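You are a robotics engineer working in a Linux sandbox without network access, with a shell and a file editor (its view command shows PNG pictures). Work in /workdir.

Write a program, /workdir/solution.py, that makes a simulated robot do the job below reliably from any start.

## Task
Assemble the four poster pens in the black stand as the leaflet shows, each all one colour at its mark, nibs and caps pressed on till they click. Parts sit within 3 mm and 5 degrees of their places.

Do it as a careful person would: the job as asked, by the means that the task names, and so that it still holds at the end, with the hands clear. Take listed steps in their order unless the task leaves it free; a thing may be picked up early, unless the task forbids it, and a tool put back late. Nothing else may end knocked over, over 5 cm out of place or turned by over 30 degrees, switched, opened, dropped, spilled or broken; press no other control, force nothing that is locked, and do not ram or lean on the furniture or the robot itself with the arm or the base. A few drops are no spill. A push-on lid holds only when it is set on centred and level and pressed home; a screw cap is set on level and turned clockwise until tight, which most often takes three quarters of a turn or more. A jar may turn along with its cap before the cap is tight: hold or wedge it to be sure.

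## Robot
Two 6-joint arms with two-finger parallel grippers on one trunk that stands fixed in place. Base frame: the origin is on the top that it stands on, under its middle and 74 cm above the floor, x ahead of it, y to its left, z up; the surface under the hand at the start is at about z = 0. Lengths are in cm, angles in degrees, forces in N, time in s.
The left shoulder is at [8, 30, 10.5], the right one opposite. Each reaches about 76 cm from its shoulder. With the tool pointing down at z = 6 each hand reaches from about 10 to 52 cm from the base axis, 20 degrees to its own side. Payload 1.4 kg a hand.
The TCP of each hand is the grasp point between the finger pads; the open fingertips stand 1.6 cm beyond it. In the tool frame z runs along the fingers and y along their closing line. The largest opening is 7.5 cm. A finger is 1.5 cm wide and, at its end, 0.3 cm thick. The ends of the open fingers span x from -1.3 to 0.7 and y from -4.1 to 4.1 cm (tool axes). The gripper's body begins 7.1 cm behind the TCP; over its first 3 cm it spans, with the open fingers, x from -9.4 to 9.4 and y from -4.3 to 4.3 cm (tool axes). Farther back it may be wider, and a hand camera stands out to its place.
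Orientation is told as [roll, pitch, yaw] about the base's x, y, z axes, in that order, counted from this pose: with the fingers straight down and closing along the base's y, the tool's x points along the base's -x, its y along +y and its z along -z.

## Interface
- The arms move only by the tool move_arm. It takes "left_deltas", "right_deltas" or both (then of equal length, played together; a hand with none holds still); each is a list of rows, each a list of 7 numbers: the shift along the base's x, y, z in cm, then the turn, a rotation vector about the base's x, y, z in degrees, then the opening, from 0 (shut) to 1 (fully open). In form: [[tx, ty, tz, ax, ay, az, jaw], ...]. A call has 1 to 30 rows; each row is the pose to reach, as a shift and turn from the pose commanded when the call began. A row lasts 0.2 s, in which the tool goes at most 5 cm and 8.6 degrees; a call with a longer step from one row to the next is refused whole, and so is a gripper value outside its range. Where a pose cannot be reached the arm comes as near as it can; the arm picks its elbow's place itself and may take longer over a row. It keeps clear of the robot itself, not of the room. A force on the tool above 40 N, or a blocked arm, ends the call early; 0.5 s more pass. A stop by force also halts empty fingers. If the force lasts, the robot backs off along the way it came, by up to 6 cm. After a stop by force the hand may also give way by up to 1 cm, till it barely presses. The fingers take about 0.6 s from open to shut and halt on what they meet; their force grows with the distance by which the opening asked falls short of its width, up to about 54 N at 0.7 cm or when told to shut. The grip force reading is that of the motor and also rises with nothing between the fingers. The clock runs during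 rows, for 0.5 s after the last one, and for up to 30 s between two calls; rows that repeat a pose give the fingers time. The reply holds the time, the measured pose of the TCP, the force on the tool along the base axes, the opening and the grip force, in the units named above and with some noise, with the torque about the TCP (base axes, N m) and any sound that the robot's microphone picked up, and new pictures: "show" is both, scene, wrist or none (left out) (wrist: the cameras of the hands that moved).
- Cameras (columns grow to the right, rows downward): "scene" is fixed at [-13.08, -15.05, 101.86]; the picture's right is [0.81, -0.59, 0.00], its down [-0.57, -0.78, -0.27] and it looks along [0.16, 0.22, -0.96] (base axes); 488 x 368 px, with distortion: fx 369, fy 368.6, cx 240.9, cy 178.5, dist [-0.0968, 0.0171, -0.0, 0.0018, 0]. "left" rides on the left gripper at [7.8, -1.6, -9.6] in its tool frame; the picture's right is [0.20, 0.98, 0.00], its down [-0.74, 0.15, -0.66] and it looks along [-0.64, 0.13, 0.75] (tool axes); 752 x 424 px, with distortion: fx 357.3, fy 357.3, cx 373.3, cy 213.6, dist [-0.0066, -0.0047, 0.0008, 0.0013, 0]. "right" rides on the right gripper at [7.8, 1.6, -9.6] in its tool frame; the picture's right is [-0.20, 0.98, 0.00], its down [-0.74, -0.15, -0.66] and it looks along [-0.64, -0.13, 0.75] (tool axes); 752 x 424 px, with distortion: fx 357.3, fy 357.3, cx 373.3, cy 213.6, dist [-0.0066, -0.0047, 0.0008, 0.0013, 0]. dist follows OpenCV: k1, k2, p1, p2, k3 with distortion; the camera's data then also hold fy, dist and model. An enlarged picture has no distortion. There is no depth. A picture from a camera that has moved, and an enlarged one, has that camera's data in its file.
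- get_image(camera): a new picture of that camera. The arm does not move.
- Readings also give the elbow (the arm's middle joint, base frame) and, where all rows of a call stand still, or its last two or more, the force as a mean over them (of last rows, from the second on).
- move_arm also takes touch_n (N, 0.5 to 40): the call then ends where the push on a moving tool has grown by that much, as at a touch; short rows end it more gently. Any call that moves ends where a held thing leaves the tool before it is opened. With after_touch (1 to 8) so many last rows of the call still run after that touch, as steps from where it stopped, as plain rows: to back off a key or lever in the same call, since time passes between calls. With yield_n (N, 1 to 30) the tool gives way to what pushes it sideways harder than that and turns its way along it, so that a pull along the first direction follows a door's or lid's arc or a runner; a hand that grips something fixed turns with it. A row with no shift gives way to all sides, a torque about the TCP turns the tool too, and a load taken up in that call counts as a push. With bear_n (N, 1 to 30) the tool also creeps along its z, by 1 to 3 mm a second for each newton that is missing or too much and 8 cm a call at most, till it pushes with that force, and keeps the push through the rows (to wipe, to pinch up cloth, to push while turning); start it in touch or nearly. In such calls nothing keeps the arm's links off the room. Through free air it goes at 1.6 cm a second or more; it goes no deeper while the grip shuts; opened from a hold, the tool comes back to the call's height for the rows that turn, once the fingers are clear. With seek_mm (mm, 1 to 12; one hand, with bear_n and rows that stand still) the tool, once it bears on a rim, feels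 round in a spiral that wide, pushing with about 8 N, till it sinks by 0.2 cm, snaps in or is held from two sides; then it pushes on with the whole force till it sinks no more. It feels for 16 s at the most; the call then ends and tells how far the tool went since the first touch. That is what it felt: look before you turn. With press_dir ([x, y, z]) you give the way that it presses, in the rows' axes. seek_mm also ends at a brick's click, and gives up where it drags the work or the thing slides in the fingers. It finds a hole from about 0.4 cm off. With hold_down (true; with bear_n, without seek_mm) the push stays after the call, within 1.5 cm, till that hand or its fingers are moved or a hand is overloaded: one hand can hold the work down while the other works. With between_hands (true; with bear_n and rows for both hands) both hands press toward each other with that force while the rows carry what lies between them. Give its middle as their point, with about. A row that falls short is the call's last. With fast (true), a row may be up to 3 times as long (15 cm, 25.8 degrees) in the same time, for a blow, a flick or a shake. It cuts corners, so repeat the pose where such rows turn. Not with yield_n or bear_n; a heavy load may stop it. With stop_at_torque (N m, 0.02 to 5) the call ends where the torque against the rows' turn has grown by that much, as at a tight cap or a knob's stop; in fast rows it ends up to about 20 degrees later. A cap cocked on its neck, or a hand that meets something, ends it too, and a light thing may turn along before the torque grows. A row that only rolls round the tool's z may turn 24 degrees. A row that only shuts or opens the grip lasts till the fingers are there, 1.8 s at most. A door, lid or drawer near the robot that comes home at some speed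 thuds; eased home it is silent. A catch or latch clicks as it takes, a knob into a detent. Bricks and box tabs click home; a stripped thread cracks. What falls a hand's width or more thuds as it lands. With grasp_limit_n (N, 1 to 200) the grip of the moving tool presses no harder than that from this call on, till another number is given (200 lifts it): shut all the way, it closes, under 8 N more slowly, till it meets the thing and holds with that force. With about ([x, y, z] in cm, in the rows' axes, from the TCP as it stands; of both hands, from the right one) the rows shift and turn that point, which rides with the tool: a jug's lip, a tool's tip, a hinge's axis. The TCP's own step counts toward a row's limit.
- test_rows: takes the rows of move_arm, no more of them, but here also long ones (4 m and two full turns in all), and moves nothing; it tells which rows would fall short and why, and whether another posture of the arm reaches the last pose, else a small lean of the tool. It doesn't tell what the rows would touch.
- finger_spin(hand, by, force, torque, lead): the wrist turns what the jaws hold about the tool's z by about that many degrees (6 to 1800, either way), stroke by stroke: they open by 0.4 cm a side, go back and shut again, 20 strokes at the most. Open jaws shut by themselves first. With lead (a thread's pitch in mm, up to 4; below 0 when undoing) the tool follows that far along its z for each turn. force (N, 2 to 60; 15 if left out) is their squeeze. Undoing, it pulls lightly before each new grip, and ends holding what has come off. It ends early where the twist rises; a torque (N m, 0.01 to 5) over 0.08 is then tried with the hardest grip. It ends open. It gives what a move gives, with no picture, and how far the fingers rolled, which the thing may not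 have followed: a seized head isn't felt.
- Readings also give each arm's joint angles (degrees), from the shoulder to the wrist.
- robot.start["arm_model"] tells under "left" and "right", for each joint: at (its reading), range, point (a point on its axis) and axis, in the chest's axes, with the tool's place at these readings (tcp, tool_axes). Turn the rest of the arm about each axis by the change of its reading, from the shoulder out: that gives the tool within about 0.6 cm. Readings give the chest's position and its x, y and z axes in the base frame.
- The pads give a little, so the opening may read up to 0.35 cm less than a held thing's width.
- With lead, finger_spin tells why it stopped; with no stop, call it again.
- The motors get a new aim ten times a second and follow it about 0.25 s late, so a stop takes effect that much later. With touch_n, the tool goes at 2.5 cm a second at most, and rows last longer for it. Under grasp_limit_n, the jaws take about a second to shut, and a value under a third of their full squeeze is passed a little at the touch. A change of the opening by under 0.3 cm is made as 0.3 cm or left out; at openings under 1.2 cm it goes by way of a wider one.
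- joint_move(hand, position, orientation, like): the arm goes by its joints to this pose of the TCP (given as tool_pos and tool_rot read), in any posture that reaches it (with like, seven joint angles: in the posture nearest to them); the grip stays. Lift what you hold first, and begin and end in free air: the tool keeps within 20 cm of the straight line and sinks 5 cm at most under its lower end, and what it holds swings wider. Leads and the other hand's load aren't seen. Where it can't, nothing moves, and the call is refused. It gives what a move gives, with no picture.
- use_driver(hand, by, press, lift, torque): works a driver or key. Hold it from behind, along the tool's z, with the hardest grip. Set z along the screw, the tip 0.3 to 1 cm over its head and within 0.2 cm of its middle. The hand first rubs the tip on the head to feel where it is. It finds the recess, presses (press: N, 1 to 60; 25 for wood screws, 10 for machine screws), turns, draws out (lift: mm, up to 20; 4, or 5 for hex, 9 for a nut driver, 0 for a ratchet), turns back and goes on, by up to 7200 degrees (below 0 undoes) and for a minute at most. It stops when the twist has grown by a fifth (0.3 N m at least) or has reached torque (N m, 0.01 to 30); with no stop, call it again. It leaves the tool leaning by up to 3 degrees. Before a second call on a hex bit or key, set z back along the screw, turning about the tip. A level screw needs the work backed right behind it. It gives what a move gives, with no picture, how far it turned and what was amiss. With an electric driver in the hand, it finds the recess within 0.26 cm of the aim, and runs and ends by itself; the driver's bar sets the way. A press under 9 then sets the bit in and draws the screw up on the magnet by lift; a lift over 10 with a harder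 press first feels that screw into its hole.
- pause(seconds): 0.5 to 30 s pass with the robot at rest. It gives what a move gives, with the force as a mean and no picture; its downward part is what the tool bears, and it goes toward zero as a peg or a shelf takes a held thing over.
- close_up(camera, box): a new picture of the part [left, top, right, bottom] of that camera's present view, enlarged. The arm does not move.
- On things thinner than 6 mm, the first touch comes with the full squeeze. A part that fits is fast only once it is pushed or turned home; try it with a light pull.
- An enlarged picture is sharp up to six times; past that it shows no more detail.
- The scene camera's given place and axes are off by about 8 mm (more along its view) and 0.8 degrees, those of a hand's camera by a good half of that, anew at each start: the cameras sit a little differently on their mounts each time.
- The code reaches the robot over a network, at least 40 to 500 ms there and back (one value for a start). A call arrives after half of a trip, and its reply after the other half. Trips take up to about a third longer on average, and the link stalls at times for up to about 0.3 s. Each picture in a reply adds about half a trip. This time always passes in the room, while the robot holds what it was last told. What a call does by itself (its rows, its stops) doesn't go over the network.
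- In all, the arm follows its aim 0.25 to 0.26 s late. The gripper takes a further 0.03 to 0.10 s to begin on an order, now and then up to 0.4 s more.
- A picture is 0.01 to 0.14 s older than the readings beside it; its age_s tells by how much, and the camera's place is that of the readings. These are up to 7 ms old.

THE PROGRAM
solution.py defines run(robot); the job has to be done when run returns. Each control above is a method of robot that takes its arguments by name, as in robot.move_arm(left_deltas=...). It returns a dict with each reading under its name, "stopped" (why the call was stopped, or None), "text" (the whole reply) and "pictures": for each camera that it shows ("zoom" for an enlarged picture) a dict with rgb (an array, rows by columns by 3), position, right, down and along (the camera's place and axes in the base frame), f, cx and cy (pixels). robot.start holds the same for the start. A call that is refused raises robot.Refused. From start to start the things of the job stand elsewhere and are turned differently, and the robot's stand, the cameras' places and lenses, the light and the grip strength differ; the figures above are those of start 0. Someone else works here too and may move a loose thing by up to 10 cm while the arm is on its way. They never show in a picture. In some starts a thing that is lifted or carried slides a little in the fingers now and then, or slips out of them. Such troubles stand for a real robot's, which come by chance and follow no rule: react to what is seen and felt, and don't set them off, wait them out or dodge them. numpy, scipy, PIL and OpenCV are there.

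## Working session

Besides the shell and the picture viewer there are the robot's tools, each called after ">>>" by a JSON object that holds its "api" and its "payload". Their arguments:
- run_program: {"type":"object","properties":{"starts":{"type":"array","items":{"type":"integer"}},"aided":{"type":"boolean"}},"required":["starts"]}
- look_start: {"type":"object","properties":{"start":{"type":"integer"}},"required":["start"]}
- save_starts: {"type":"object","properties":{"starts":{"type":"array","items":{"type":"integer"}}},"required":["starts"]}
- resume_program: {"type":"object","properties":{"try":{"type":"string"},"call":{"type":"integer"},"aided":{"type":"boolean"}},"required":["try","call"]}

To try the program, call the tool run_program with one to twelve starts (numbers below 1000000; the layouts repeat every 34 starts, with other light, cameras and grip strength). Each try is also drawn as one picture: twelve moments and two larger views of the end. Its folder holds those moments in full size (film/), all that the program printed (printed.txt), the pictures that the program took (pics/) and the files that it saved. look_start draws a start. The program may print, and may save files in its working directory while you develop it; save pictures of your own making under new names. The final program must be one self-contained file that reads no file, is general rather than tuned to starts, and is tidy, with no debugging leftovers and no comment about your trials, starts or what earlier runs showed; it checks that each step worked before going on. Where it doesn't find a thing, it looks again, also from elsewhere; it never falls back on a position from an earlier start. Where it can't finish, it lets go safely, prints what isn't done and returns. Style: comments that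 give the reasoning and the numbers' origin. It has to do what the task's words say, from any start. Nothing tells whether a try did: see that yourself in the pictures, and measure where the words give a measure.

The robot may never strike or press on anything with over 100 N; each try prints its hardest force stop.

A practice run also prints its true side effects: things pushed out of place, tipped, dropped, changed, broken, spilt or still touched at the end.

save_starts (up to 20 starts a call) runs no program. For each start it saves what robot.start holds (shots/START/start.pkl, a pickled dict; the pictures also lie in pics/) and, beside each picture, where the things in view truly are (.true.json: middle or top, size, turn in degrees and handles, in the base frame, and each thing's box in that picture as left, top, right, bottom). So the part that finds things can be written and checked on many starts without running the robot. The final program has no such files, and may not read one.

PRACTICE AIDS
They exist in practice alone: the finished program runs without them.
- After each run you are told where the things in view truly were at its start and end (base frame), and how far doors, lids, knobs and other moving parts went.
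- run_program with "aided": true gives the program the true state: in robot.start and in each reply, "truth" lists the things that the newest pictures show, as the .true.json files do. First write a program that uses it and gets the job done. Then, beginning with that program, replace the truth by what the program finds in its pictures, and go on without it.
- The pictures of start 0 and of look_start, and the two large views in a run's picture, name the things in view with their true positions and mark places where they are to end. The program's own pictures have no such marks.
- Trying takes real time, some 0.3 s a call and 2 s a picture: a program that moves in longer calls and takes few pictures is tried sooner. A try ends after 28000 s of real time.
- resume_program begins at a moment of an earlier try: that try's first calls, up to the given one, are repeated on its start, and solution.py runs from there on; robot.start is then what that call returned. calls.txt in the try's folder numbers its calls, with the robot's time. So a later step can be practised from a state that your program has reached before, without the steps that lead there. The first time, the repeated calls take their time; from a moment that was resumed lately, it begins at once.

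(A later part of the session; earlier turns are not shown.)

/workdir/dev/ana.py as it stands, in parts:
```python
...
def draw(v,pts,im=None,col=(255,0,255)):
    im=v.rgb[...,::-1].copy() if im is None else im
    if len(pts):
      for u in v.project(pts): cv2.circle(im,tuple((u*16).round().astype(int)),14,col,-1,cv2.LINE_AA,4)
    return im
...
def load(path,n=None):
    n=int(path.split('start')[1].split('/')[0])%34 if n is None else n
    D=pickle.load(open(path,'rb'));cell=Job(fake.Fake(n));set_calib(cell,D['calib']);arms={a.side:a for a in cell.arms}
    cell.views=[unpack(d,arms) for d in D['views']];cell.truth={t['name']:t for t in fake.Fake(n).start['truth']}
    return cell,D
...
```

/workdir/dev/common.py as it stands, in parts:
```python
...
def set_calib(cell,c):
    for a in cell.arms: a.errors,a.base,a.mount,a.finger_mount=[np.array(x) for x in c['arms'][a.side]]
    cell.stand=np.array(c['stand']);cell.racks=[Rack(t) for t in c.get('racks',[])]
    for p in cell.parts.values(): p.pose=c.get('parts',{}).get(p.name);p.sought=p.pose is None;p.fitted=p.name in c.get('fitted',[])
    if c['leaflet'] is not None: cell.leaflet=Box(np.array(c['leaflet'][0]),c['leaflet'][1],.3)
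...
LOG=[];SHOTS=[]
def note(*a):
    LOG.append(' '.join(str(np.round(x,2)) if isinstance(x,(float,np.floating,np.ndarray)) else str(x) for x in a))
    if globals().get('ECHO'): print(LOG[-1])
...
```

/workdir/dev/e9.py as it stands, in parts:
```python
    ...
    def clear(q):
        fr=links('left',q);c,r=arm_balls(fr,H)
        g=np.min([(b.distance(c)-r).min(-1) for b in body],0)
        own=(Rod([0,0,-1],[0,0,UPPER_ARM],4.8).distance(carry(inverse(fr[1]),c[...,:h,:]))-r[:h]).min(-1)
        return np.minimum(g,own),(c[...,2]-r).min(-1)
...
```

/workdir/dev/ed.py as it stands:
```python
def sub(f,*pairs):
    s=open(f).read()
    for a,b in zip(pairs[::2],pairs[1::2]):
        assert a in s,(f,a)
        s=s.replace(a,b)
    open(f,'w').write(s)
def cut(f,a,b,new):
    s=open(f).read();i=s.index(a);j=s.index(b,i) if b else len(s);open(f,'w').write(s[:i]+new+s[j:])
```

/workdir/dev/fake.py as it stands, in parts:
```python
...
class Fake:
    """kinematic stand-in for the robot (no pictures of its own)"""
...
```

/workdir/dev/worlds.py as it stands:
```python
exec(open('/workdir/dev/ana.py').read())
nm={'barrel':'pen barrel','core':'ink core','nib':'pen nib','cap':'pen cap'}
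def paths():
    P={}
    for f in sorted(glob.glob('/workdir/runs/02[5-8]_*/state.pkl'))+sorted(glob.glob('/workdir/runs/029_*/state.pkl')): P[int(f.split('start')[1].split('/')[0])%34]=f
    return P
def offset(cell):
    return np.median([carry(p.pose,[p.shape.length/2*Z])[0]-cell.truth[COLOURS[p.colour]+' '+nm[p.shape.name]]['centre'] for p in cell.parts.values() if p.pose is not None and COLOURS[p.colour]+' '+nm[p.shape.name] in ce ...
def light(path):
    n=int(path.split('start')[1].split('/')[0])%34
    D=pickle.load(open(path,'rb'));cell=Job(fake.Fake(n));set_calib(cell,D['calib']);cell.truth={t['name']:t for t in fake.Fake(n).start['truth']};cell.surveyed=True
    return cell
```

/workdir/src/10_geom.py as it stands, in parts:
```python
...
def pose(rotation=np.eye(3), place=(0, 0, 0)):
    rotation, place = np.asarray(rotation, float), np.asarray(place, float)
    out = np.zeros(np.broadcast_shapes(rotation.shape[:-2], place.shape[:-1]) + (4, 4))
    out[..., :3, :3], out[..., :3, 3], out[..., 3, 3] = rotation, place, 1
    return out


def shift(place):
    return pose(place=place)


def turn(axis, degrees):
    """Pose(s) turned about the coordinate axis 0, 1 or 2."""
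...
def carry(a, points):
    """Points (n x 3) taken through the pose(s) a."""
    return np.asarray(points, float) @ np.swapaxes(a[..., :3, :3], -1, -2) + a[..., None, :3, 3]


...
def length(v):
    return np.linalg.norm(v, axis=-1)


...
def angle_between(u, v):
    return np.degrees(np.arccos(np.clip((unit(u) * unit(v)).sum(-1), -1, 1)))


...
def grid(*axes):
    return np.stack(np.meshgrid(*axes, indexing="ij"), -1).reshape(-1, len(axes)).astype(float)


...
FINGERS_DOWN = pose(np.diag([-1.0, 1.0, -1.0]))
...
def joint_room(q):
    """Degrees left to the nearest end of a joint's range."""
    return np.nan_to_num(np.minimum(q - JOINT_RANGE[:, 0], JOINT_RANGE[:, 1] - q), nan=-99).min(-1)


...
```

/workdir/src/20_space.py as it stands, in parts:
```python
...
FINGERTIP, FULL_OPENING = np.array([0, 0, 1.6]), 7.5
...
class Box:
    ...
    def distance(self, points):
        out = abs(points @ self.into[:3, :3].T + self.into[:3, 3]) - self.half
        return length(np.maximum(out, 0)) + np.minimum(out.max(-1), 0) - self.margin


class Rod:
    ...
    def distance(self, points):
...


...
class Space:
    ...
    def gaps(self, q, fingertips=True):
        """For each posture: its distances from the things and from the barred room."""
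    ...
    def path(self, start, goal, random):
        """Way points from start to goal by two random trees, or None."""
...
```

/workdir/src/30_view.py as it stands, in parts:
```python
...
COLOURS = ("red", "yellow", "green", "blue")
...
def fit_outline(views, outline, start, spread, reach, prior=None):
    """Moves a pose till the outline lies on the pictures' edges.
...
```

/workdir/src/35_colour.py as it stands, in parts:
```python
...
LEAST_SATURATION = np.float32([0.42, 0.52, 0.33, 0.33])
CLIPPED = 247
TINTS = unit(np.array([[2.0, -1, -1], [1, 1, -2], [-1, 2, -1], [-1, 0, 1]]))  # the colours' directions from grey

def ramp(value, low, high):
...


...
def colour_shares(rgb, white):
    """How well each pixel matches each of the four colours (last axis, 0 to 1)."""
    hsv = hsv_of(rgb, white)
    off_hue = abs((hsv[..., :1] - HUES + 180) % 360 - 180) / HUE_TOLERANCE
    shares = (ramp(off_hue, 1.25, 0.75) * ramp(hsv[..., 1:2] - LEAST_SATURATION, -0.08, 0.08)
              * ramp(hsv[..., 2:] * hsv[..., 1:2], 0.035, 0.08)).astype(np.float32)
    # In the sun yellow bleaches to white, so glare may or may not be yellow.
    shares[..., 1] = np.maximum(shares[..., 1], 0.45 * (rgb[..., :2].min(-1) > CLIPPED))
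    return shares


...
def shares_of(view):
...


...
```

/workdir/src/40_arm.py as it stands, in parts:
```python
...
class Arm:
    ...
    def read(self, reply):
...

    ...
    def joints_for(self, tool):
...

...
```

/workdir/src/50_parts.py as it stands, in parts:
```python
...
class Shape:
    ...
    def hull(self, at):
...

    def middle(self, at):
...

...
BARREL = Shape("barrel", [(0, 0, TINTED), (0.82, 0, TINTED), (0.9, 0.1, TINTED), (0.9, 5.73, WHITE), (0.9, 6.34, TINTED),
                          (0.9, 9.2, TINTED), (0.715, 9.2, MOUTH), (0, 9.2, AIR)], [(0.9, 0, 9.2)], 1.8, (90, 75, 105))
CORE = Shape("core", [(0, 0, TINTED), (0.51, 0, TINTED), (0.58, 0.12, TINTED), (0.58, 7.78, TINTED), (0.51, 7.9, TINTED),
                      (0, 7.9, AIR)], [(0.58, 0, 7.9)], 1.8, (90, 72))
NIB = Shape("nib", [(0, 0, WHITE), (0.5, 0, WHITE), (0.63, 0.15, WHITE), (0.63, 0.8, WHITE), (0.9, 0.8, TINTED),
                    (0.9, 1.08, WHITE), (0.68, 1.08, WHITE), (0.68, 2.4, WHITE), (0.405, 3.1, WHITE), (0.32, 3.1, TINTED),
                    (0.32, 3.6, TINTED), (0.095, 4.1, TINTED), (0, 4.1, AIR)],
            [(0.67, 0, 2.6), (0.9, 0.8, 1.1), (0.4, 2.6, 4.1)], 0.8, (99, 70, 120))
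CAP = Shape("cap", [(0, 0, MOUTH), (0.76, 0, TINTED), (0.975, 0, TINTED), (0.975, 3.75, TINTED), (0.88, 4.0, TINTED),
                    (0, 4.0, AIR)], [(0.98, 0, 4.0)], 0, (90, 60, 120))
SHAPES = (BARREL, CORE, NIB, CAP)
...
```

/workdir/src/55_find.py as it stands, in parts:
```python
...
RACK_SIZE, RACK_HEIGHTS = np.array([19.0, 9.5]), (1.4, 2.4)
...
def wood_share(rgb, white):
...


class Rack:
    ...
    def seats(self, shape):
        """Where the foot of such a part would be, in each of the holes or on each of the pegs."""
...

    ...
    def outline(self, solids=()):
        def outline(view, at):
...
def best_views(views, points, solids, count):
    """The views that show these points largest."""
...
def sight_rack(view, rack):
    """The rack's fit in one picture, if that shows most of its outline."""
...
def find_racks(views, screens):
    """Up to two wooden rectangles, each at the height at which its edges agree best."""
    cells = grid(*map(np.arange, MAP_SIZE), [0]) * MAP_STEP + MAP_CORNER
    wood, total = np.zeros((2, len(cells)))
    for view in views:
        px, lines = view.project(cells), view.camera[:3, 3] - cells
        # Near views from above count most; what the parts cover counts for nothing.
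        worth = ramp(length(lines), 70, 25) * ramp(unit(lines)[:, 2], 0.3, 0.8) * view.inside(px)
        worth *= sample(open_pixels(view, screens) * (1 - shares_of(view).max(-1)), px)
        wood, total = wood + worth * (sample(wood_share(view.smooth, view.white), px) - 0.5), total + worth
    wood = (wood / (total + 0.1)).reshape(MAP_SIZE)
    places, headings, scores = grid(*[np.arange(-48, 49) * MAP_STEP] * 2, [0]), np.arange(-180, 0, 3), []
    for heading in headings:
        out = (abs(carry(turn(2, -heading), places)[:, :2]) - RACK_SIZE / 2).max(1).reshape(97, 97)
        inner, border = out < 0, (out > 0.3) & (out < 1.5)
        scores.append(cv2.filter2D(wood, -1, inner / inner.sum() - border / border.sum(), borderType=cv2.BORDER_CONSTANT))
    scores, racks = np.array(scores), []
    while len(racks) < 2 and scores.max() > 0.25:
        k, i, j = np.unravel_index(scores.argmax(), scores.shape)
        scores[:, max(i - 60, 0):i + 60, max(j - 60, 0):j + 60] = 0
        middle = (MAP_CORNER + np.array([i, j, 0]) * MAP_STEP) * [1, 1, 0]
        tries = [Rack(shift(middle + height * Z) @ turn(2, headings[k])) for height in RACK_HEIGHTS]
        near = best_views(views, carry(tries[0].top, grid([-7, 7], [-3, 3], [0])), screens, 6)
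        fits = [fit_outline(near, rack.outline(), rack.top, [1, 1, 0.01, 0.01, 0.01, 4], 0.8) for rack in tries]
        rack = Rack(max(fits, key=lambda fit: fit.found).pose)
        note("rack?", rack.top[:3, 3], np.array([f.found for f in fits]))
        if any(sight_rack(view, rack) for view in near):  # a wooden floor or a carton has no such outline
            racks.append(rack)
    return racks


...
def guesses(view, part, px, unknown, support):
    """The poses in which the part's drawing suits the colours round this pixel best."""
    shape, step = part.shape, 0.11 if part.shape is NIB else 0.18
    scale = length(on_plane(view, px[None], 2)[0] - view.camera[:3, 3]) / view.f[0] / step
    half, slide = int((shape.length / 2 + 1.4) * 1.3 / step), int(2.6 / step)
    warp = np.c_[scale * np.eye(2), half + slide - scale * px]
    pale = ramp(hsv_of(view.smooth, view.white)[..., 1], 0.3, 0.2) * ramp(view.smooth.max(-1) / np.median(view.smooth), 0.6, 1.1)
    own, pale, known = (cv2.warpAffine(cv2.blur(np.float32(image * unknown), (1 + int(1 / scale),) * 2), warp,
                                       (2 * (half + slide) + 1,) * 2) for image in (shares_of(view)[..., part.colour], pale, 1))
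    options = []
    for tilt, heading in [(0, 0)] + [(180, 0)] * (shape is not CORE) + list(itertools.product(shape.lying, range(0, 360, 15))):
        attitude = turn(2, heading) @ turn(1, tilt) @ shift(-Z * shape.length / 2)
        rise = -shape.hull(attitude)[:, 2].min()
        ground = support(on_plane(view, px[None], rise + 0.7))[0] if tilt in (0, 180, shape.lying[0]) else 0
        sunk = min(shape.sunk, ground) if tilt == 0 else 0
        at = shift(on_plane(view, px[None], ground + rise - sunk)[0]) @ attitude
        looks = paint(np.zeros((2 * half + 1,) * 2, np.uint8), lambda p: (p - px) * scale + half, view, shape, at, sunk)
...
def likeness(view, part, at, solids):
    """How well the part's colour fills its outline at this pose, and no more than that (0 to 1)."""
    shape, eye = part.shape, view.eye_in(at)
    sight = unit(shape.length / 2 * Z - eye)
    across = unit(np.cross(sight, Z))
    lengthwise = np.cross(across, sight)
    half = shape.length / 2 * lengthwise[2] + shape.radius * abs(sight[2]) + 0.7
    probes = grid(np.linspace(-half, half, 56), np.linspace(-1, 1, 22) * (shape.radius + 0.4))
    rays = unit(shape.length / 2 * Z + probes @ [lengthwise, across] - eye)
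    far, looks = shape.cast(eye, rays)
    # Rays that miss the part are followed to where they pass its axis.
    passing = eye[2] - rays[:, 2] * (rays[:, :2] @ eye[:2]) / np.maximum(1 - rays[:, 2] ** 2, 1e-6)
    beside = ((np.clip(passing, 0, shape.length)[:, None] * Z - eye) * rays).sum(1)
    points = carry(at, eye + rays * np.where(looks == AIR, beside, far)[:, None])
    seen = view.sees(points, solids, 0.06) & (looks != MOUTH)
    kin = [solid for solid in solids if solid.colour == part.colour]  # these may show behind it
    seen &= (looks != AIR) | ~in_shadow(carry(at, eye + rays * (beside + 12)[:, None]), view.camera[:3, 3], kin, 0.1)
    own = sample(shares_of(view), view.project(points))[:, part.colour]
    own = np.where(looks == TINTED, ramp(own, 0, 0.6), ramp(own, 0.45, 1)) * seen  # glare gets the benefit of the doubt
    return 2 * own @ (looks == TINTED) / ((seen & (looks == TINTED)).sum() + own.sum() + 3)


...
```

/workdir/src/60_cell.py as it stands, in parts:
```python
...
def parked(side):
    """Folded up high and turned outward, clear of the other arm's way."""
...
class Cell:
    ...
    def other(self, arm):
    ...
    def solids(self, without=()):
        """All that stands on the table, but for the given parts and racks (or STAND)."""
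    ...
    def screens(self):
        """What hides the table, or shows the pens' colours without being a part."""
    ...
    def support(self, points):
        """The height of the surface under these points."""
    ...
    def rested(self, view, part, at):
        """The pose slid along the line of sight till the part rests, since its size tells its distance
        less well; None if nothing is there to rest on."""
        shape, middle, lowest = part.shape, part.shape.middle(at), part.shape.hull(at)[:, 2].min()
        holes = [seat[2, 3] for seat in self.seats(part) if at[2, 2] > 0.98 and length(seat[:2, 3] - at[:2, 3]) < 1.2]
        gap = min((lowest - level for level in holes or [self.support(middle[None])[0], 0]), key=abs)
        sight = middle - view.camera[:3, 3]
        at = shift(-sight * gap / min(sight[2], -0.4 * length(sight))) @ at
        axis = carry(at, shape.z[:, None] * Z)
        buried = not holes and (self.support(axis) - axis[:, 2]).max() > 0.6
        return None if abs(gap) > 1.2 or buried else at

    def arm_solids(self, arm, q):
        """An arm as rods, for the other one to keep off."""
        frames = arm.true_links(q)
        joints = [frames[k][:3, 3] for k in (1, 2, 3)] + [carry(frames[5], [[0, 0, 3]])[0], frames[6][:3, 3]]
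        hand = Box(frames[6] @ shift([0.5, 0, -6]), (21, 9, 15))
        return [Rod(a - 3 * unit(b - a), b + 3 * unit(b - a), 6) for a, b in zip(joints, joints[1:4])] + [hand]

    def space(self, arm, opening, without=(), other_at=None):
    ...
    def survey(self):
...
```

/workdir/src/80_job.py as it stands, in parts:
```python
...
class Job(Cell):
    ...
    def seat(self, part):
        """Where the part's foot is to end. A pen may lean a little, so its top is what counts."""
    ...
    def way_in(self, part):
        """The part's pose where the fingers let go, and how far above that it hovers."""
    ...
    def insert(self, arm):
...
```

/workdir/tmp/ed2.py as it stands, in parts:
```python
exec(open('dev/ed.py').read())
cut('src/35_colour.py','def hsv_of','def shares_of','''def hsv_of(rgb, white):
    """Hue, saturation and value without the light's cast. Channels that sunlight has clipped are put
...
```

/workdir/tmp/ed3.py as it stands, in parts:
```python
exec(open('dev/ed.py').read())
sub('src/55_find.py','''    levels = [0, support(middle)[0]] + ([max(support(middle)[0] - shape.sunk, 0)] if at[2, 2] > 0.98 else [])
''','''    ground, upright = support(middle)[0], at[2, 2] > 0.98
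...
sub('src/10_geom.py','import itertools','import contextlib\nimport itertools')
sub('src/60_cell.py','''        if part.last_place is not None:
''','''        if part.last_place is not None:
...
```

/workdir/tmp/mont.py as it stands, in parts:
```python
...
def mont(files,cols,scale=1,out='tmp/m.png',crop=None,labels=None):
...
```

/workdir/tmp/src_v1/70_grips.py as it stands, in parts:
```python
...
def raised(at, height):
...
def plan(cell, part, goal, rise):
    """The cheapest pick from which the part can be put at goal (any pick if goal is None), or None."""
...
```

View /workdir/tmp/a.png

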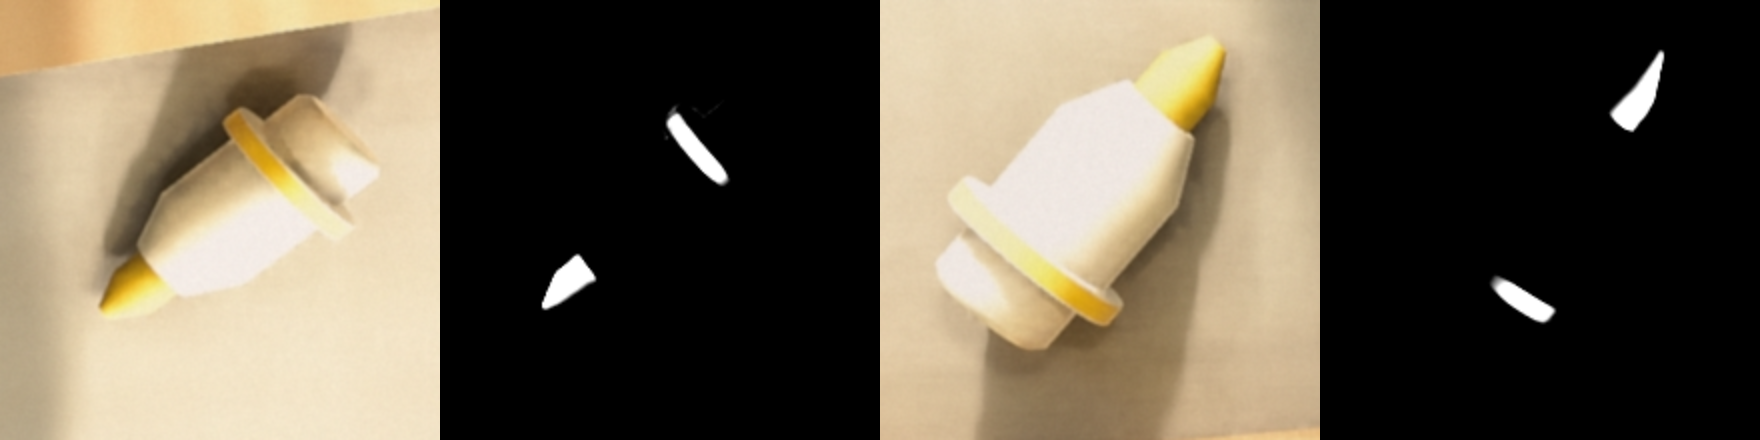

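```bash
cd /workdir && python3 - <<'E'
import sys; sys.path.insert(0,'dev')
from ed import *
sub('src/35_colour.py','''0.45 * (rgb[..., :2].min(-1) > CLIPPED))''','''GLARE * (rgb[..., :2].min(-1) > BLEACHED))''',
'''CLIPPED = 247
''','''CLIPPED, BLEACHED = 247, 222  # some cameras' brightest values are as low as 230
GLARE = np.float32(0.45)
''')
sub('src/55_find.py','''    own, pale, known = (cv2.warpAffine(cv2.blur(np.float32(image * unknown), (1 + int(1 / scale),) * 2), warp,
                                       (2 * (half + slide) + 1,) * 2) for image in (shares_of(view)[..., part.colour], pale, 1))''',
'''    own = shares_of(view)[..., part.colour]
    own, pale, known = (cv2.warpAffine(cv2.blur(np.float32(image * unknown), (1 + int(1 / scale),) * 2), warp,
                                       (2 * (half + slide) + 1,) * 2) for image in (own * (own != GLARE), pale, own != GLARE))''',
'ramp(own, 0.45, 1))','ramp(own, GLARE, 1))',
'''        tries = [Rack(shift(middle + height * Z) @ turn(2, headings[k])) for height in RACK_HEIGHTS]
''','''        # Its ends are often hidden or in the shade, so the map is least sure of it lengthwise.
        tries = [Rack(shift(middle + height * Z) @ turn(2, headings[k]) @ shift(x * X))
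                 for x in (0, -1.3, 1.3, -2.6, 2.6) for height in RACK_HEIGHTS]
''')
cut('src/60_cell.py','        holes = [seat','    def arm_solids','''        holes = [seat[2, 3] for seat in self.seats(part) if at[2, 2] > 0.98 and length(seat[:2, 3] - at[:2, 3]) < 3.5]
        sight, furniture = middle - view.camera[:3, 3], self.solids(self.parts.values())
        levels = {0, *(holes or self.support(shape.hull(at)))}
        for level in sorted((level for level in levels if abs(lowest - level) < 1.2), key=lambda level: abs(lowest - level)):
            rest = shift(-sight * (lowest - level) / min(sight[2], -0.4 * length(sight))) @ at
            axis = carry(rest, np.linspace(0.5, shape.length - 0.5, 8)[:, None] * Z)
            if level in holes or min(solid.distance(axis).min() for solid in furniture if solid.span > 3) > 0.1:
                return rest
        return None

''')
E
python3 - <<'E'
exec(open('/workdir/dev/worlds.py').read())
P=paths()
for n in sorted(P):
    cell,D=load(P[n]);m=offset(cell);t=time.process_time();LOG.clear()
    R=find_racks(cell.views[:14],cell.screens());tr=[t for k,t in cell.truth.items() if 'pen barrel' in k or 'core' in k]
    r=[r for r in R if r.height>2]
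    e=np.array([min((s[:2]-m[:2]-t['centre'][:2] for s in r[0].seats(CORE)),key=length) for t in tr]) if r else None
    print(n,len(R),'%.0fs'%(time.process_time()-t),e.mean(0) if r else None,[length(a.top[:3,3]-min(cell.racks,key=lambda b:length(a.top[:3,3]-b.top[:3,3])).top[:3,3]).round(1) for a in R],LOG if n==0 else '')
E
```

```text
0 2 6s [0.08 0.78] [np.float64(0.0), np.float64(0.1)] ['rack? [ 19.2  -11.36   1.39] [0.8  0.28 0.8  0.22 0.43 0.25 0.46 0.25 0.41 0.18]', 'rack? [20.16 32.87  2.4 ] [0.17 0.34 0.19 0.36 0.13 0.22 0.25 0.35 0.12 0.22]']
1 2 6s [-0.06  0.09] [np.float64(0.0), np.float64(0.0)] 
2 2 5s [-0.09  0.1 ] [np.float64(0.0), np.float64(0.1)] 
3 2 6s [0.02 0.11] [np.float64(0.0), np.float64(0.1)] 
5 2 6s [0.06 0.09] [np.float64(0.0), np.float64(0.0)] 
6 2 6s [ 0.31 -0.02] [np.float64(0.0), np.float64(0.0)] 
8 2 6s [0.02 0.04] [np.float64(0.0), np.float64(0.1)] 
9 2 6s [-0.29 -0.05] [np.float64(0.0), np.float64(2.9)] 
10 2 7s [-0.01 -0.08] [np.float64(0.0), np.float64(0.1)] 
11 2 6s [0.47 0.27] [np.float64(0.0), np.float64(0.0)] 
12 2 6s [-0.04  0.12] [np.float64(0.0), np.float64(0.0)] 
13 2 7s [-0.14  0.02] [np.float64(0.0), np.float64(0.0)] 
14 2 7s [-0.06  0.08] [np.float64(0.0), np.float64(0.0)] 
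15 2 6s [-0.01  0.07] [np.float64(0.0), np.float64(0.0)] 
16 2 7s [-0.01 -0.13] [np.float64(0.0), np.float64(0.0)] 
18 2 7s [ 0.1  -0.03] [np.float64(0.0), np.float64(0.0)] 
19 2 6s [-0.25  0.17] [np.float64(0.1), np.float64(0.0)] 
20 2 6s [-0.11  0.12] [np.float64(0.0), np.float64(0.0)] 
21 2 6s [0.17 0.1 ] [np.float64(0.0), np.float64(0.2)] 
22 2 6s [0.16 0.09] [np.float64(0.0), np.float64(0.0)] 
23 2 6s [0.52 0.11] [np.float64(0.0), np.float64(0.0)] 
24 2 7s [0.1  0.02] [np.float64(0.0), np.float64(0.0)] 
26 2 6s [-0.38 -0.01] [np.float64(0.1), np.float64(0.0)] 
27 2 7s [-0.03 -0.12] [np.float64(0.0), np.float64(0.0)] 
28 2 6s [-0.23  0.16] [np.float64(0.0), np.float64(0.0)] 
29 2 6s [-0.03  0.08] [np.float64(0.0), np.float64(0.0)] 
30 2 5s [-0.07 -0.04] [np.float64(0.0), np.float64(0.0)] 
31 2 6s [0.16 0.04] [np.float64(0.0), np.float64(0.1)] 
32 2 6s [0.19 0.05] [np.float64(0.0), np.float64(0.0)] 
33 2 7s [-0.09  0.03] [np.float64(0.0), np.float64(0.1)] 
```

```bash
cd /workdir && python3 - <<'E'
exec(open('/workdir/dev/worlds.py').read())
cell,D=load(paths()[0]);r=cell.racks[1]
V=best_views(cell.views,carry(r.top, grid([-7, 7], [-3, 3], [0])),cell.screens(),6);out=[]
for v in V[:4]:
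    out.append(draw(v,carry(r.top,r.outline()(v,r.top)[0])));f=sight_rack(v,r);print(v.arm.side,v.white,f and (f.found,f.pose[:3,3]))
out+=[cv2.cvtColor(np.uint8(255*wood_share(v.smooth,v.white)),8) for v in V[:2]]
mont(out,2,.8,out='tmp/a.png');print([(a.errors,a.base[:3,3]) for a in cell.arms],cell.stand[:3,3],cell.truth['iron pen stand']['centre'])
E
```

```text
left [1.   0.93 0.8 ] None
left [1.   0.92 0.76] None
left [1.   0.93 0.73] None
left [1.   0.95 0.8 ] None
[(array([-0.7 , -0.22, -0.09, -2.4 ,  1.5 , -3.85]), array([-0.41, -0.2 ,  0.04])), (array([ 0.19, -0.43, -0.36,  1.1 , -1.76, -2.99]), array([ 0.46,  0.25, -0.25]))] [18.57  9.44  0.  ] [18.3, 9.3, 1.9]
```

View /workdir/tmp/a.png

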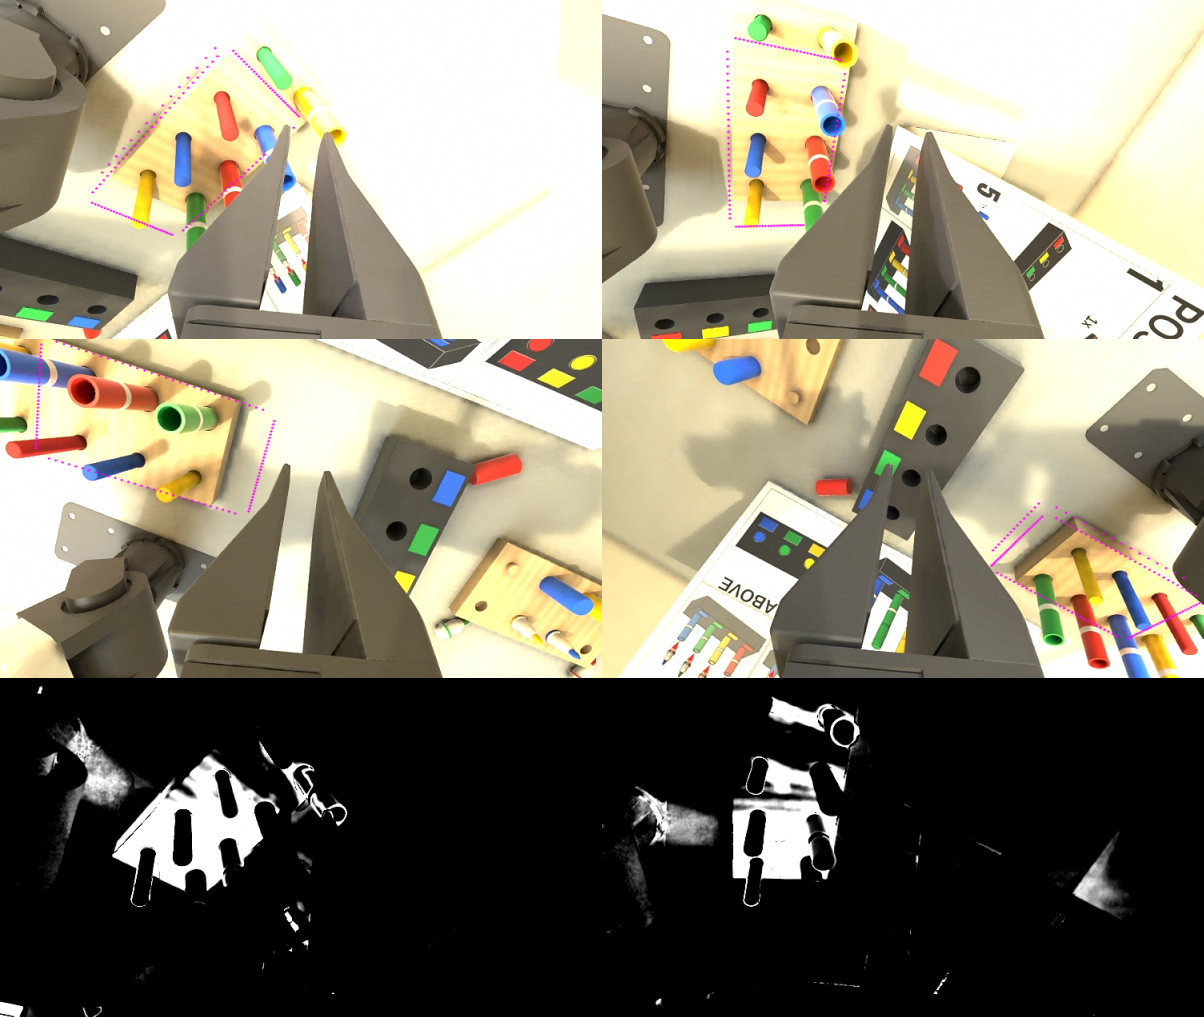

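```bash
cd /workdir && python3 - <<'E'
import sys; sys.path.insert(0,'dev')
from ed import *
sub('src/55_find.py','''(1 - shares_of(view).max(-1)), px)''','''(shares_of(view).max(-1) < GLARE), px)''','what the parts cover counts for nothing','what the parts or glare cover counts for nothing')
cut('src/55_find.py','        # Its ends are often hidden','        note("rack?"','''        top, fits = shift(middle) @ turn(2, headings[k]), []
        near = best_views(views, carry(top, grid([-7, 7], [-3, 3], [2])), screens, 6)
        # Its ends are often hidden or in the shade, so the map is least sure of it lengthwise.
        for heading in (0, -5, 5):
            if max((fit.found for fit in fits), default=0) < 0.6:
                tries = [Rack(top @ turn(2, heading) @ shift(place)) for place in grid(np.linspace(-2.6, 2.6, 5), [0], RACK_HEIGHTS)]
                fits += [fit_outline(near, rack.outline(), rack.top, [1, 1, 0.01, 0.01, 0.01, 4], 0.8) for rack in tries]
        rack = Rack(max(fits, key=lambda fit: fit.found).pose)
''')
sub('src/55_find.py','np.array([f.found for f in fits])','max(f.found for f in fits),len(fits)')
E
python3 - <<'E'
exec(open('/workdir/dev/worlds.py').read())
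P=paths()
for n in (0,9,32,6,18,27):
    cell,D=load(P[n]);m=offset(cell);t=time.process_time();LOG.clear()
    R=find_racks(cell.views[:14],cell.screens());tr=[t for k,t in cell.truth.items() if 'pen barrel' in k or 'core' in k]
    r=[r for r in R if r.height>2]
    e=np.array([min((s[:2]-m[:2]-t['centre'][:2] for s in r[0].seats(CORE)),key=length) for t in tr]) if r else None
    print(n,len(R),'%.0fs'%(time.process_time()-t),e.mean(0) if r else None,LOG)
E
python3 tmp/id.py 32 23 & python3 tmp/id.py 0 22; wait
```

```text
0 2 7s [0.31 0.12] ['rack? [ 19.2  -11.36   1.39] 0.8 10', 'rack? [19.99 36.34  2.4 ] 0.42 30']
9 2 9s [-0.29 -0.05] ['rack? [18.87 18.58  1.41] 0.77 10', 'rack? [18.45 65.72  2.41] 0.57 30']
32 2 6s [0.19 0.05] ['rack? [17.58 35.91  2.4 ] 0.67 10', 'rack? [ 17.33 -11.16   1.4 ] 0.71 10']
6 2 6s [ 0.32 -0.03] ['rack? [ 16.45 -11.25   1.4 ] 0.74 10', 'rack? [17.52 36.02  2.4 ] 0.64 10']
18 2 8s [ 0.1  -0.03] ['rack? [18.51 18.18  1.41] 0.83 10', 'rack? [19.21 65.54  2.4 ] 0.57 30']
27 2 6s [-0.03 -0.12] ['rack? [19.17 55.86  2.4 ] 0.67 10', 'rack? [18.53  8.45  1.4 ] 0.83 10']
0 47s ['sought red cap 1.92 0.8']
32 58s ['MISSING red nib']
22 61s ['sought red cap 1.88 0.5', 'sought green cap 1.83 0.2']
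23 79s ['sought blue cap 1.91 1.0']
```

```bash
cd /workdir && sed -i 's/if solid.span > 3) > 0.1:/if solid.span > 3) > -0.2:/' src/60_cell.py && (python3 tmp/id.py 32 9 10 11 12 13 26 > tmp/o1.txt & python3 tmp/id.py 27 28 30 31 3 2 > tmp/o2.txt; wait; cat tmp/o1.txt tmp/o2.txt)
cat >> dev/worlds.py <<'E'
def world(n):
    if n in (4,7,25,17):
        cell=light('/workdir/runs/%s_start%d/survey.pkl'%('020' if n==17 else '021',n));m=offset(cell)
    else:
        D=pickle.load(open('/workdir/tmp/world%d.pkl'%n,'rb'));cell=Job(fake.Fake(n));set_calib(cell,D['calib']);m=D['offset'];cell.surveyed=True
        cell.truth={t['name']:t for t in fake.Fake(n).start['truth']}
        if n in (0,9): cell.racks=[r if r.height<2 else Rack(shift([19.99,36.34,2.4] if n==0 else [18.45,65.72,2.4])@pose(r.top[:3,:3])@turn(2,-2*(n==0))) for r in cell.racks]
    S=shift(-m*[1,1,0]);cell.stand=S@cell.stand;cell.racks=[Rack(S@r.top) for r in cell.racks];cell.leaflet=Box(S@cell.leaflet.pose,cell.leaflet.half*2,.3)
    for a in cell.arms: a.base=S@a.base;a.q=parked(a.side);a.command=a.q.copy()
    for p in cell.parts.values():
        p.sought=False
        if p.pose is not None: p.pose=S@p.pose
        else: print('from truth',n,p.name);p.pose=shift(np.array(cell.truth[COLOURS[p.colour]+' '+nm[p.shape.name]]['centre'])-p.shape.length/2*Z)
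    return cell
E
cat > tmp/p3.py <<'E'
exec(open('/workdir/dev/worlds.py').read())
for n in map(int,sys.argv[1:]):
    cell=world(n);t=time.process_time();row=[]
    for shape in SHAPES:
        left=[cell.parts[shape,c] for c in range(4)];worst=0
        for p in sorted(left,key=lambda p:p.pose[2,2]<.9):
            pk=plan(cell,p,*cell.way_in(p));tot=float(LOG[-1].split('cost')[1].split()[1]) if pk else 99
            if tot>7.5 or (pk and pk.cost>5):
                an=plan(cell,p,None,0);row.append('%s%s[%d]:%s any:%s'%(p.name[0],shape.name,angle_between(p.pose[:3,2],Z),pk and '%s%d %.1f/%.1f'%(pk.arm.side[0],pk.lean,pk.cost,tot),an and '%s%d %.1f'%(an.arm.side[0],an.lean,an.cost)))
            p.pose=shift(cell.seat(p));p.fitted=True
    print(n,'%ds'%(time.process_time()-t),' | '.join(row),flush=True)
E
(python3 tmp/p3.py $(seq 0 16) > tmp/o1.txt 2>&1 & python3 tmp/p3.py $(seq 17 33) > tmp/o2.txt 2>&1; wait; cat tmp/o1.txt tmp/o2.txt)
```

```text
32 66s []
9 46s []
10 61s ['sought red cap 1.93 0.6']
11 44s ['sought red nib 1.12 1.0', 'sought green nib 1.29 1.0']
12 48s ['sought red cap 1.92 0.6']
13 29s ['sought red cap 1.81 0.4']
26 42s []
27 38s []
28 58s ['sought green barrel 1.22 1.0', 'sought blue barrel 1.20 1.0']
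30 54s ['sought red nib 1.25 1.0']
31 75s []
3 36s ['sought green barrel 1.26 1.0', 'sought red cap 1.09 1.0', 'sought green cap 1.89 0.7']
2 60s ['sought blue cap 1.94 0.7']
Still running in the background as job /tmp/bash_jobs.1000/d645667953b7 (pid 17532).
```

```bash
cd /workdir && cat tmp/o1.txt tmp/o2.txt
```

```text
0 33s rnib[97]:r79 7.2/8.4 any:r91 7.0 | gnib[100]:r91 11.5/18.5 any:r91 11.5 | rcap[90]:None any:None
1 29s gnib[101]:l-71 9.9/13.6 any:r91 7.0 | bnib[100]:None any:None
2 54s gnib[101]:None any:None | rcap[88]:None any:None
3 87s rnib[100]:r85 9.0/11.4 any:r91 8.9 | gnib[100]:r85 7.9/10.0 any:l91 5.4 | bnib[101]:r85 10.3/12.1 any:l91 9.3 | rcap[54]:None any:None | gcap[91]:r-59 3.2/11.5 any:l91 4.5
4 31s bnib[98]:l-77 8.9/11.9 any:r91 6.1
5 37s rnib[97]:None any:None | bnib[101]:r85 9.2/11.2 any:r91 8.4 | ycap[88]:r73 3.6/8.0 any:r85 2.8
6 44s gnib[99]:r85 8.2/10.2 any:r91 7.4 | rcap[91]:None any:None
from truth 7 yellow barrel
7 35s gcore[179]:None any:None | gnib[96]:None any:r-83 7.0
8 37s rnib[97]:r85 10.6/12.8 any:r91 9.5 | ynib[100]:None any:None | gnib[97]:None any:None | rcap[87]:l55 3.4/9.5 any:l67 2.4
9 43s ynib[67]:l43 6.1/6.9 any:l43 6.1 | gnib[100]:None any:None | bnib[97]:l-59 7.5/8.7 any:l91 6.9
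10 39s bnib[101]:None any:None | rcap[90]:r79 6.9/8.0 any:r-71 5.6
11 36s rnib[100]:None any:None | gnib[100]:r67 6.8/8.4 any:l91 5.3 | gcap[89]:r91 5.4/7.4 any:r-71 5.1
12 33s rnib[100]:None any:None
13 36s rnib[96]:None any:None | gnib[96]:None any:l91 4.5 | rcap[89]:r85 8.2/9.7 any:r91 8.1
14 25s rnib[100]:None any:None | ynib[100]:r85 7.4/11.8 any:r91 5.3 | rcap[123]:None any:None | gcap[121]:None any:None
15 34s ynib[97]:None any:None | bnib[100]:None any:None
16 42s bnib[101]:l-71 7.3/9.2 any:r91 6.1 | rcap[87]:r85 5.8/9.6 any:l-83 4.9
17 19s rnib[100]:None any:None
18 35s ynib[99]:l73 7.8/14.1 any:l79 4.0 | rcap[89]:None any:None
19 49s gnib[100]:r-59 4.8/8.2 any:l91 4.6
20 39s 
21 47s rcore[0]:None any:l13 0.2 | rnib[67]:r67 3.4/9.2 any:l-41 2.9 | gnib[100]:None any:None | rcap[0]:None any:l13 0.1 | gcap[91]:None any:l85 5.9
22 41s bnib[97]:None any:None
23 30s ynib[100]:r91 9.7/16.9 any:r91 9.7 | gnib[98]:r91 9.8/17.1 any:l91 9.5 | bnib[100]:None any:r-71 6.0
24 37s gnib[100]:None any:l91 4.7 | bnib[100]:None any:None
25 29s gnib[100]:r-59 4.8/8.2 any:l91 4.0
26 30s gnib[100]:None any:None
27 29s ynib[100]:None any:None | gnib[100]:None any:l91 7.3 | bnib[100]:None any:l91 3.6 | ycap[90]:None any:l85 4.1
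28 37s rnib[101]:None any:None | gnib[100]:r-71 5.5/10.4 any:l85 4.3 | bnib[97]:r85 8.9/12.0 any:r91 7.9
29 30s rnib[99]:r91 7.7/14.6 any:r91 7.7 | ynib[99]:l73 8.4/10.6 any:r-71 5.5 | gnib[96]:l73 9.3/13.2 any:l91 6.8 | bcap[87]:None any:r-53 2.8
30 27s gnib[100]:None any:l91 4.6
31 55s rnib[97]:l-53 11.1/12.4 any:l-53 11.1 | bnib[100]:r85 7.1/9.3 any:r-59 4.9 | rcap[87]:r85 5.5/6.8 any:l-83 5.1 | gcap[90]:None any:r-89 4.1
32 45s rnib[100]:None any:None | ynib[98]:None any:None | rcap[88]:r79 6.6/10.0 any:r-65 4.7
from truth 33 red core
33 55s rnib[69]:l-47 5.5/6.3 any:l-47 5.5 | bnib[100]:None any:None | rcap[90]:None any:None
```

```bash
cd /workdir && cat > tmp/p4.py <<'E'
exec(open('/workdir/dev/worlds.py').read())
C=dict(rn=(NIB,0),yn=(NIB,1),gn=(NIB,2),bn=(NIB,3),rc=(CAP,0),yc=(CAP,1),gc=(CAP,2),bc=(CAP,3))
for t in sys.argv[1:]:
    n,k=t.split(':');cell=world(int(n));p=cell.parts[C[k]];mid=p.shape.middle(p.pose)
    for q in cell.parts.values():
        if q.shape in (BARREL,CORE) or (p.shape is CAP and q.shape is NIB): q.pose=shift(cell.seat(q));q.fitted=True
    hd=np.degrees(np.arctan2(p.pose[1,2],p.pose[0,2]))
    wall=min(s.distance(p.shape.hull(p.pose)).min() for s in cell.solids([p]))
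    out=[]
    for arm in cell.arms:
        sp=cell.space(arm,2.8,[p],other_at=parked(cell.other(arm).side));row=[]
        for yaw in (0,180,90,270):
            G=grid(np.arange(-48,49,8),[-12,0,12])
            T=shift([*mid[:2],.3])@turn(2,hd+yaw)@turn(1,G[:,0])@turn(0,G[:,1])@FINGERS_DOWN@shift(-FINGERTIP)
            q=arm.joints_for(T);q2=arm.joints_for(raised(T,3));jr=np.minimum(joint_room(q),joint_room(q2))
            g=np.minimum(sp.gaps(q,False),sp.gaps(q2,False));ok=jr>3
            row.append('J' if not ok.any() else '%.1f%s(%d)'%(g[ok].min(1).max(),'tb'[g[ok][g[ok].min(1).argmax()].argmin()],(g[ok].min(1)>.4).sum()))
        out.append(arm.side[0]+': '+' '.join(row))
    print(t,mid[:2].round(0),'hd %d wall %.1f'%(hd,wall),' | '.join(out))
E
python3 tmp/p4.py 0:rc 1:bn 2:gn 2:rc 3:rc 5:rn 6:rc 8:yn 8:gn 9:gn 10:bn 11:rn 12:rn 13:rn 14:rn 14:rc 14:gc 15:yn 15:bn 17:rn 18:rc 21:gn 22:bn 24:bn 26:gn 27:yn 28:rn 32:rn 32:yn 33:bn 33:rc
```

```text
0:rc [29.  4.] hd -49 wall 1.0 l: 0.0t(0) J 1.1t(3) 1.6t(8) | r: 0.0t(0) 0.9t(1) 1.6t(6) J
1:bn [ 12. -15.] hd -87 wall 2.1 l: 1.9b(7) J 2.1t(6) 1.7t(7) | r: -0.8b(0) 1.8t(8) 3.0t(18) 3.0t(9)
2:gn [12.  4.] hd 114 wall 1.4 l: J 1.2t(4) 1.2t(6) 1.6t(5) | r: 1.6t(9) J -5.9b(0) 1.6t(5)
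2:rc [21. 11.] hd -171 wall -0.1 l: 0.8t(2) 0.7t(3) 0.6t(2) -1.8t(0) | r: 0.3t(0) 0.7t(3) J 0.3t(0)
3:rc [19. 10.] hd -177 wall 0.1 l: 0.7t(1) 0.9t(3) 0.6t(4) -1.8t(0) | r: 0.7t(2) 0.9t(3) J 0.8t(1)
5:rn [ 11. -10.] hd 108 wall 1.6 l: J 2.1t(6) 2.2t(11) 3.0t(16) | r: 2.3t(11) 0.4t(0) 3.0t(8) 3.0t(25)
6:rc [33. -4.] hd 91 wall -0.6 l: J 0.6t(1) -0.4t(0) 0.9t(2) | r: 0.5t(1) -3.3t(0) -0.4t(0) 0.9t(3)
8:yn [13. -9.] hd 64 wall 0.3 l: J 2.7t(15) -4.2b(0) 0.8t(4) | r: 3.0t(18) J 2.5t(16) 0.5t(1)
8:gn [13. -3.] hd -67 wall 0.1 l: 2.9t(20) J 2.8t(18) 2.1t(8) | r: -1.7t(0) 2.4t(16) 2.2t(12) -3.7b(0)
9:gn [18. 29.] hd -4 wall 0.5 l: -1.6b(0) J 2.3b(12) 1.4t(6) | r: J J 0.5t(1) J
10:bn [ 13. -12.] hd -70 wall 0.6 l: 1.4t(4) J 1.6t(5) 2.5t(13) | r: 1.0t(2) 2.2t(17) 2.7t(13) 2.9t(3)
11:rn [ 17. -22.] hd 11 wall 0.1 l: 0.5t(1) 1.6t(4) J 2.2t(6) | r: 2.1t(9) -7.1b(0) 2.8b(15) 2.2t(8)
12:rn [ 13. -20.] hd -54 wall 0.4 l: -0.3b(0) J -1.1t(0) 0.6t(1) | r: 2.0t(10) 1.4t(7) 1.5b(2) -7.8b(0)
13:rn [ 19. -24.] hd -160 wall 1.4 l: 1.0t(2) -0.6t(0) 0.9t(3) J | r: J 0.4b(0) 3.0t(21) 2.3t(10)
14:rn [ 21. -22.] hd 7 wall 0.2 l: 0.6t(1) 1.5t(4) J 1.6t(5) | r: 1.1t(7) -2.9b(0) 2.6t(17) 2.6t(18)
14:rc [25. -4.] hd 2 wall 0.3 l: 1.8t(11) 1.8t(6) J 2.2t(10) | r: 1.8t(11) 1.1t(2) 2.6t(19) -1.4t(0)
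14:gc [ 25. -18.] hd 25 wall 0.3 l: 0.6t(1) 0.3t(0) J 2.3t(9) | r: 2.0t(9) J 2.1t(11) 2.0t(18)
15:yn [11. -8.] hd 154 wall 1.2 l: 0.3b(0) 2.0t(7) 2.5t(17) J | r: 1.9t(7) 2.0t(7) J 2.3t(14)
15:bn [ 12. -15.] hd -111 wall 0.3 l: 2.1t(10) J 2.1t(8) 2.1t(6) | r: J 2.0b(6) 2.6t(15) 3.0t(18)
17:rn [ 12. -20.] hd -60 wall 1.3 l: 1.6t(5) J -0.9t(0) 0.3t(0) | r: 0.6b(2) 1.4b(9) 1.7t(3) -6.8b(0)
18:rc [21. 30.] hd -4 wall 0.7 l: 0.0b(0) -9.1b(0) 3.0t(21) 2.8t(18) | r: J J 0.7t(1) J
21:gn [12. 15.] hd 112 wall 1.2 l: J 1.1t(1) 3.0t(21) 2.7t(12) | r: 1.9t(7) J 1.4b(2) 1.5t(5)
22:bn [ 11. -12.] hd 141 wall 1.0 l: -6.2b(0) 1.4t(5) 2.5t(12) -0.9t(0) | r: 3.0t(18) 2.6t(11) -5.6b(0) 3.0t(12)
24:bn [ 13. -11.] hd -69 wall 0.5 l: 0.6t(1) J 1.9t(8) 2.3t(14) | r: 0.3t(0) 2.0t(9) 2.5t(14) 2.9t(7)
26:gn [14. -1.] hd 177 wall 0.4 l: 2.5t(8) 1.4t(3) 1.7t(9) J | r: 2.5t(9) 1.4t(3) J 2.7t(22)
27:yn [14.  9.] hd -79 wall 0.2 l: 2.9t(16) J 2.0t(7) 2.5t(9) | r: J 2.7t(16) 2.1t(12) 2.5t(4)
28:rn [ 13. -24.] hd -139 wall 0.9 l: 0.7t(2) -0.7t(0) 0.8b(1) J | r: -11.0b(0) -1.0t(0) 2.3t(8) 1.5b(2)
32:rn [ 11. -21.] hd -112 wall 1.0 l: -3.3b(0) J -2.5b(0) -4.5b(0) | r: -9.9b(0) -0.3t(0) 0.2b(0) -1.4b(0)
32:yn [ 11. -11.] hd 127 wall 1.3 l: J 0.7t(3) 2.9t(13) -0.0t(0) | r: 3.0t(15) 0.4t(1) 1.2b(2) 2.8t(20)
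from truth 33 red core
33:bn [12. -9.] hd -95 wall 1.4 l: 2.5t(16) J 3.0t(14) 2.2t(5) | r: J 2.7t(15) 2.4t(12) 2.4t(9)
from truth 33 red core
33:rc [23.  9.] hd 179 wall -0.1 l: 0.5t(1) 1.1t(6) 0.7t(2) -1.6t(0) | r: 1.1t(4) 1.1t(6) J 0.3t(0)
```

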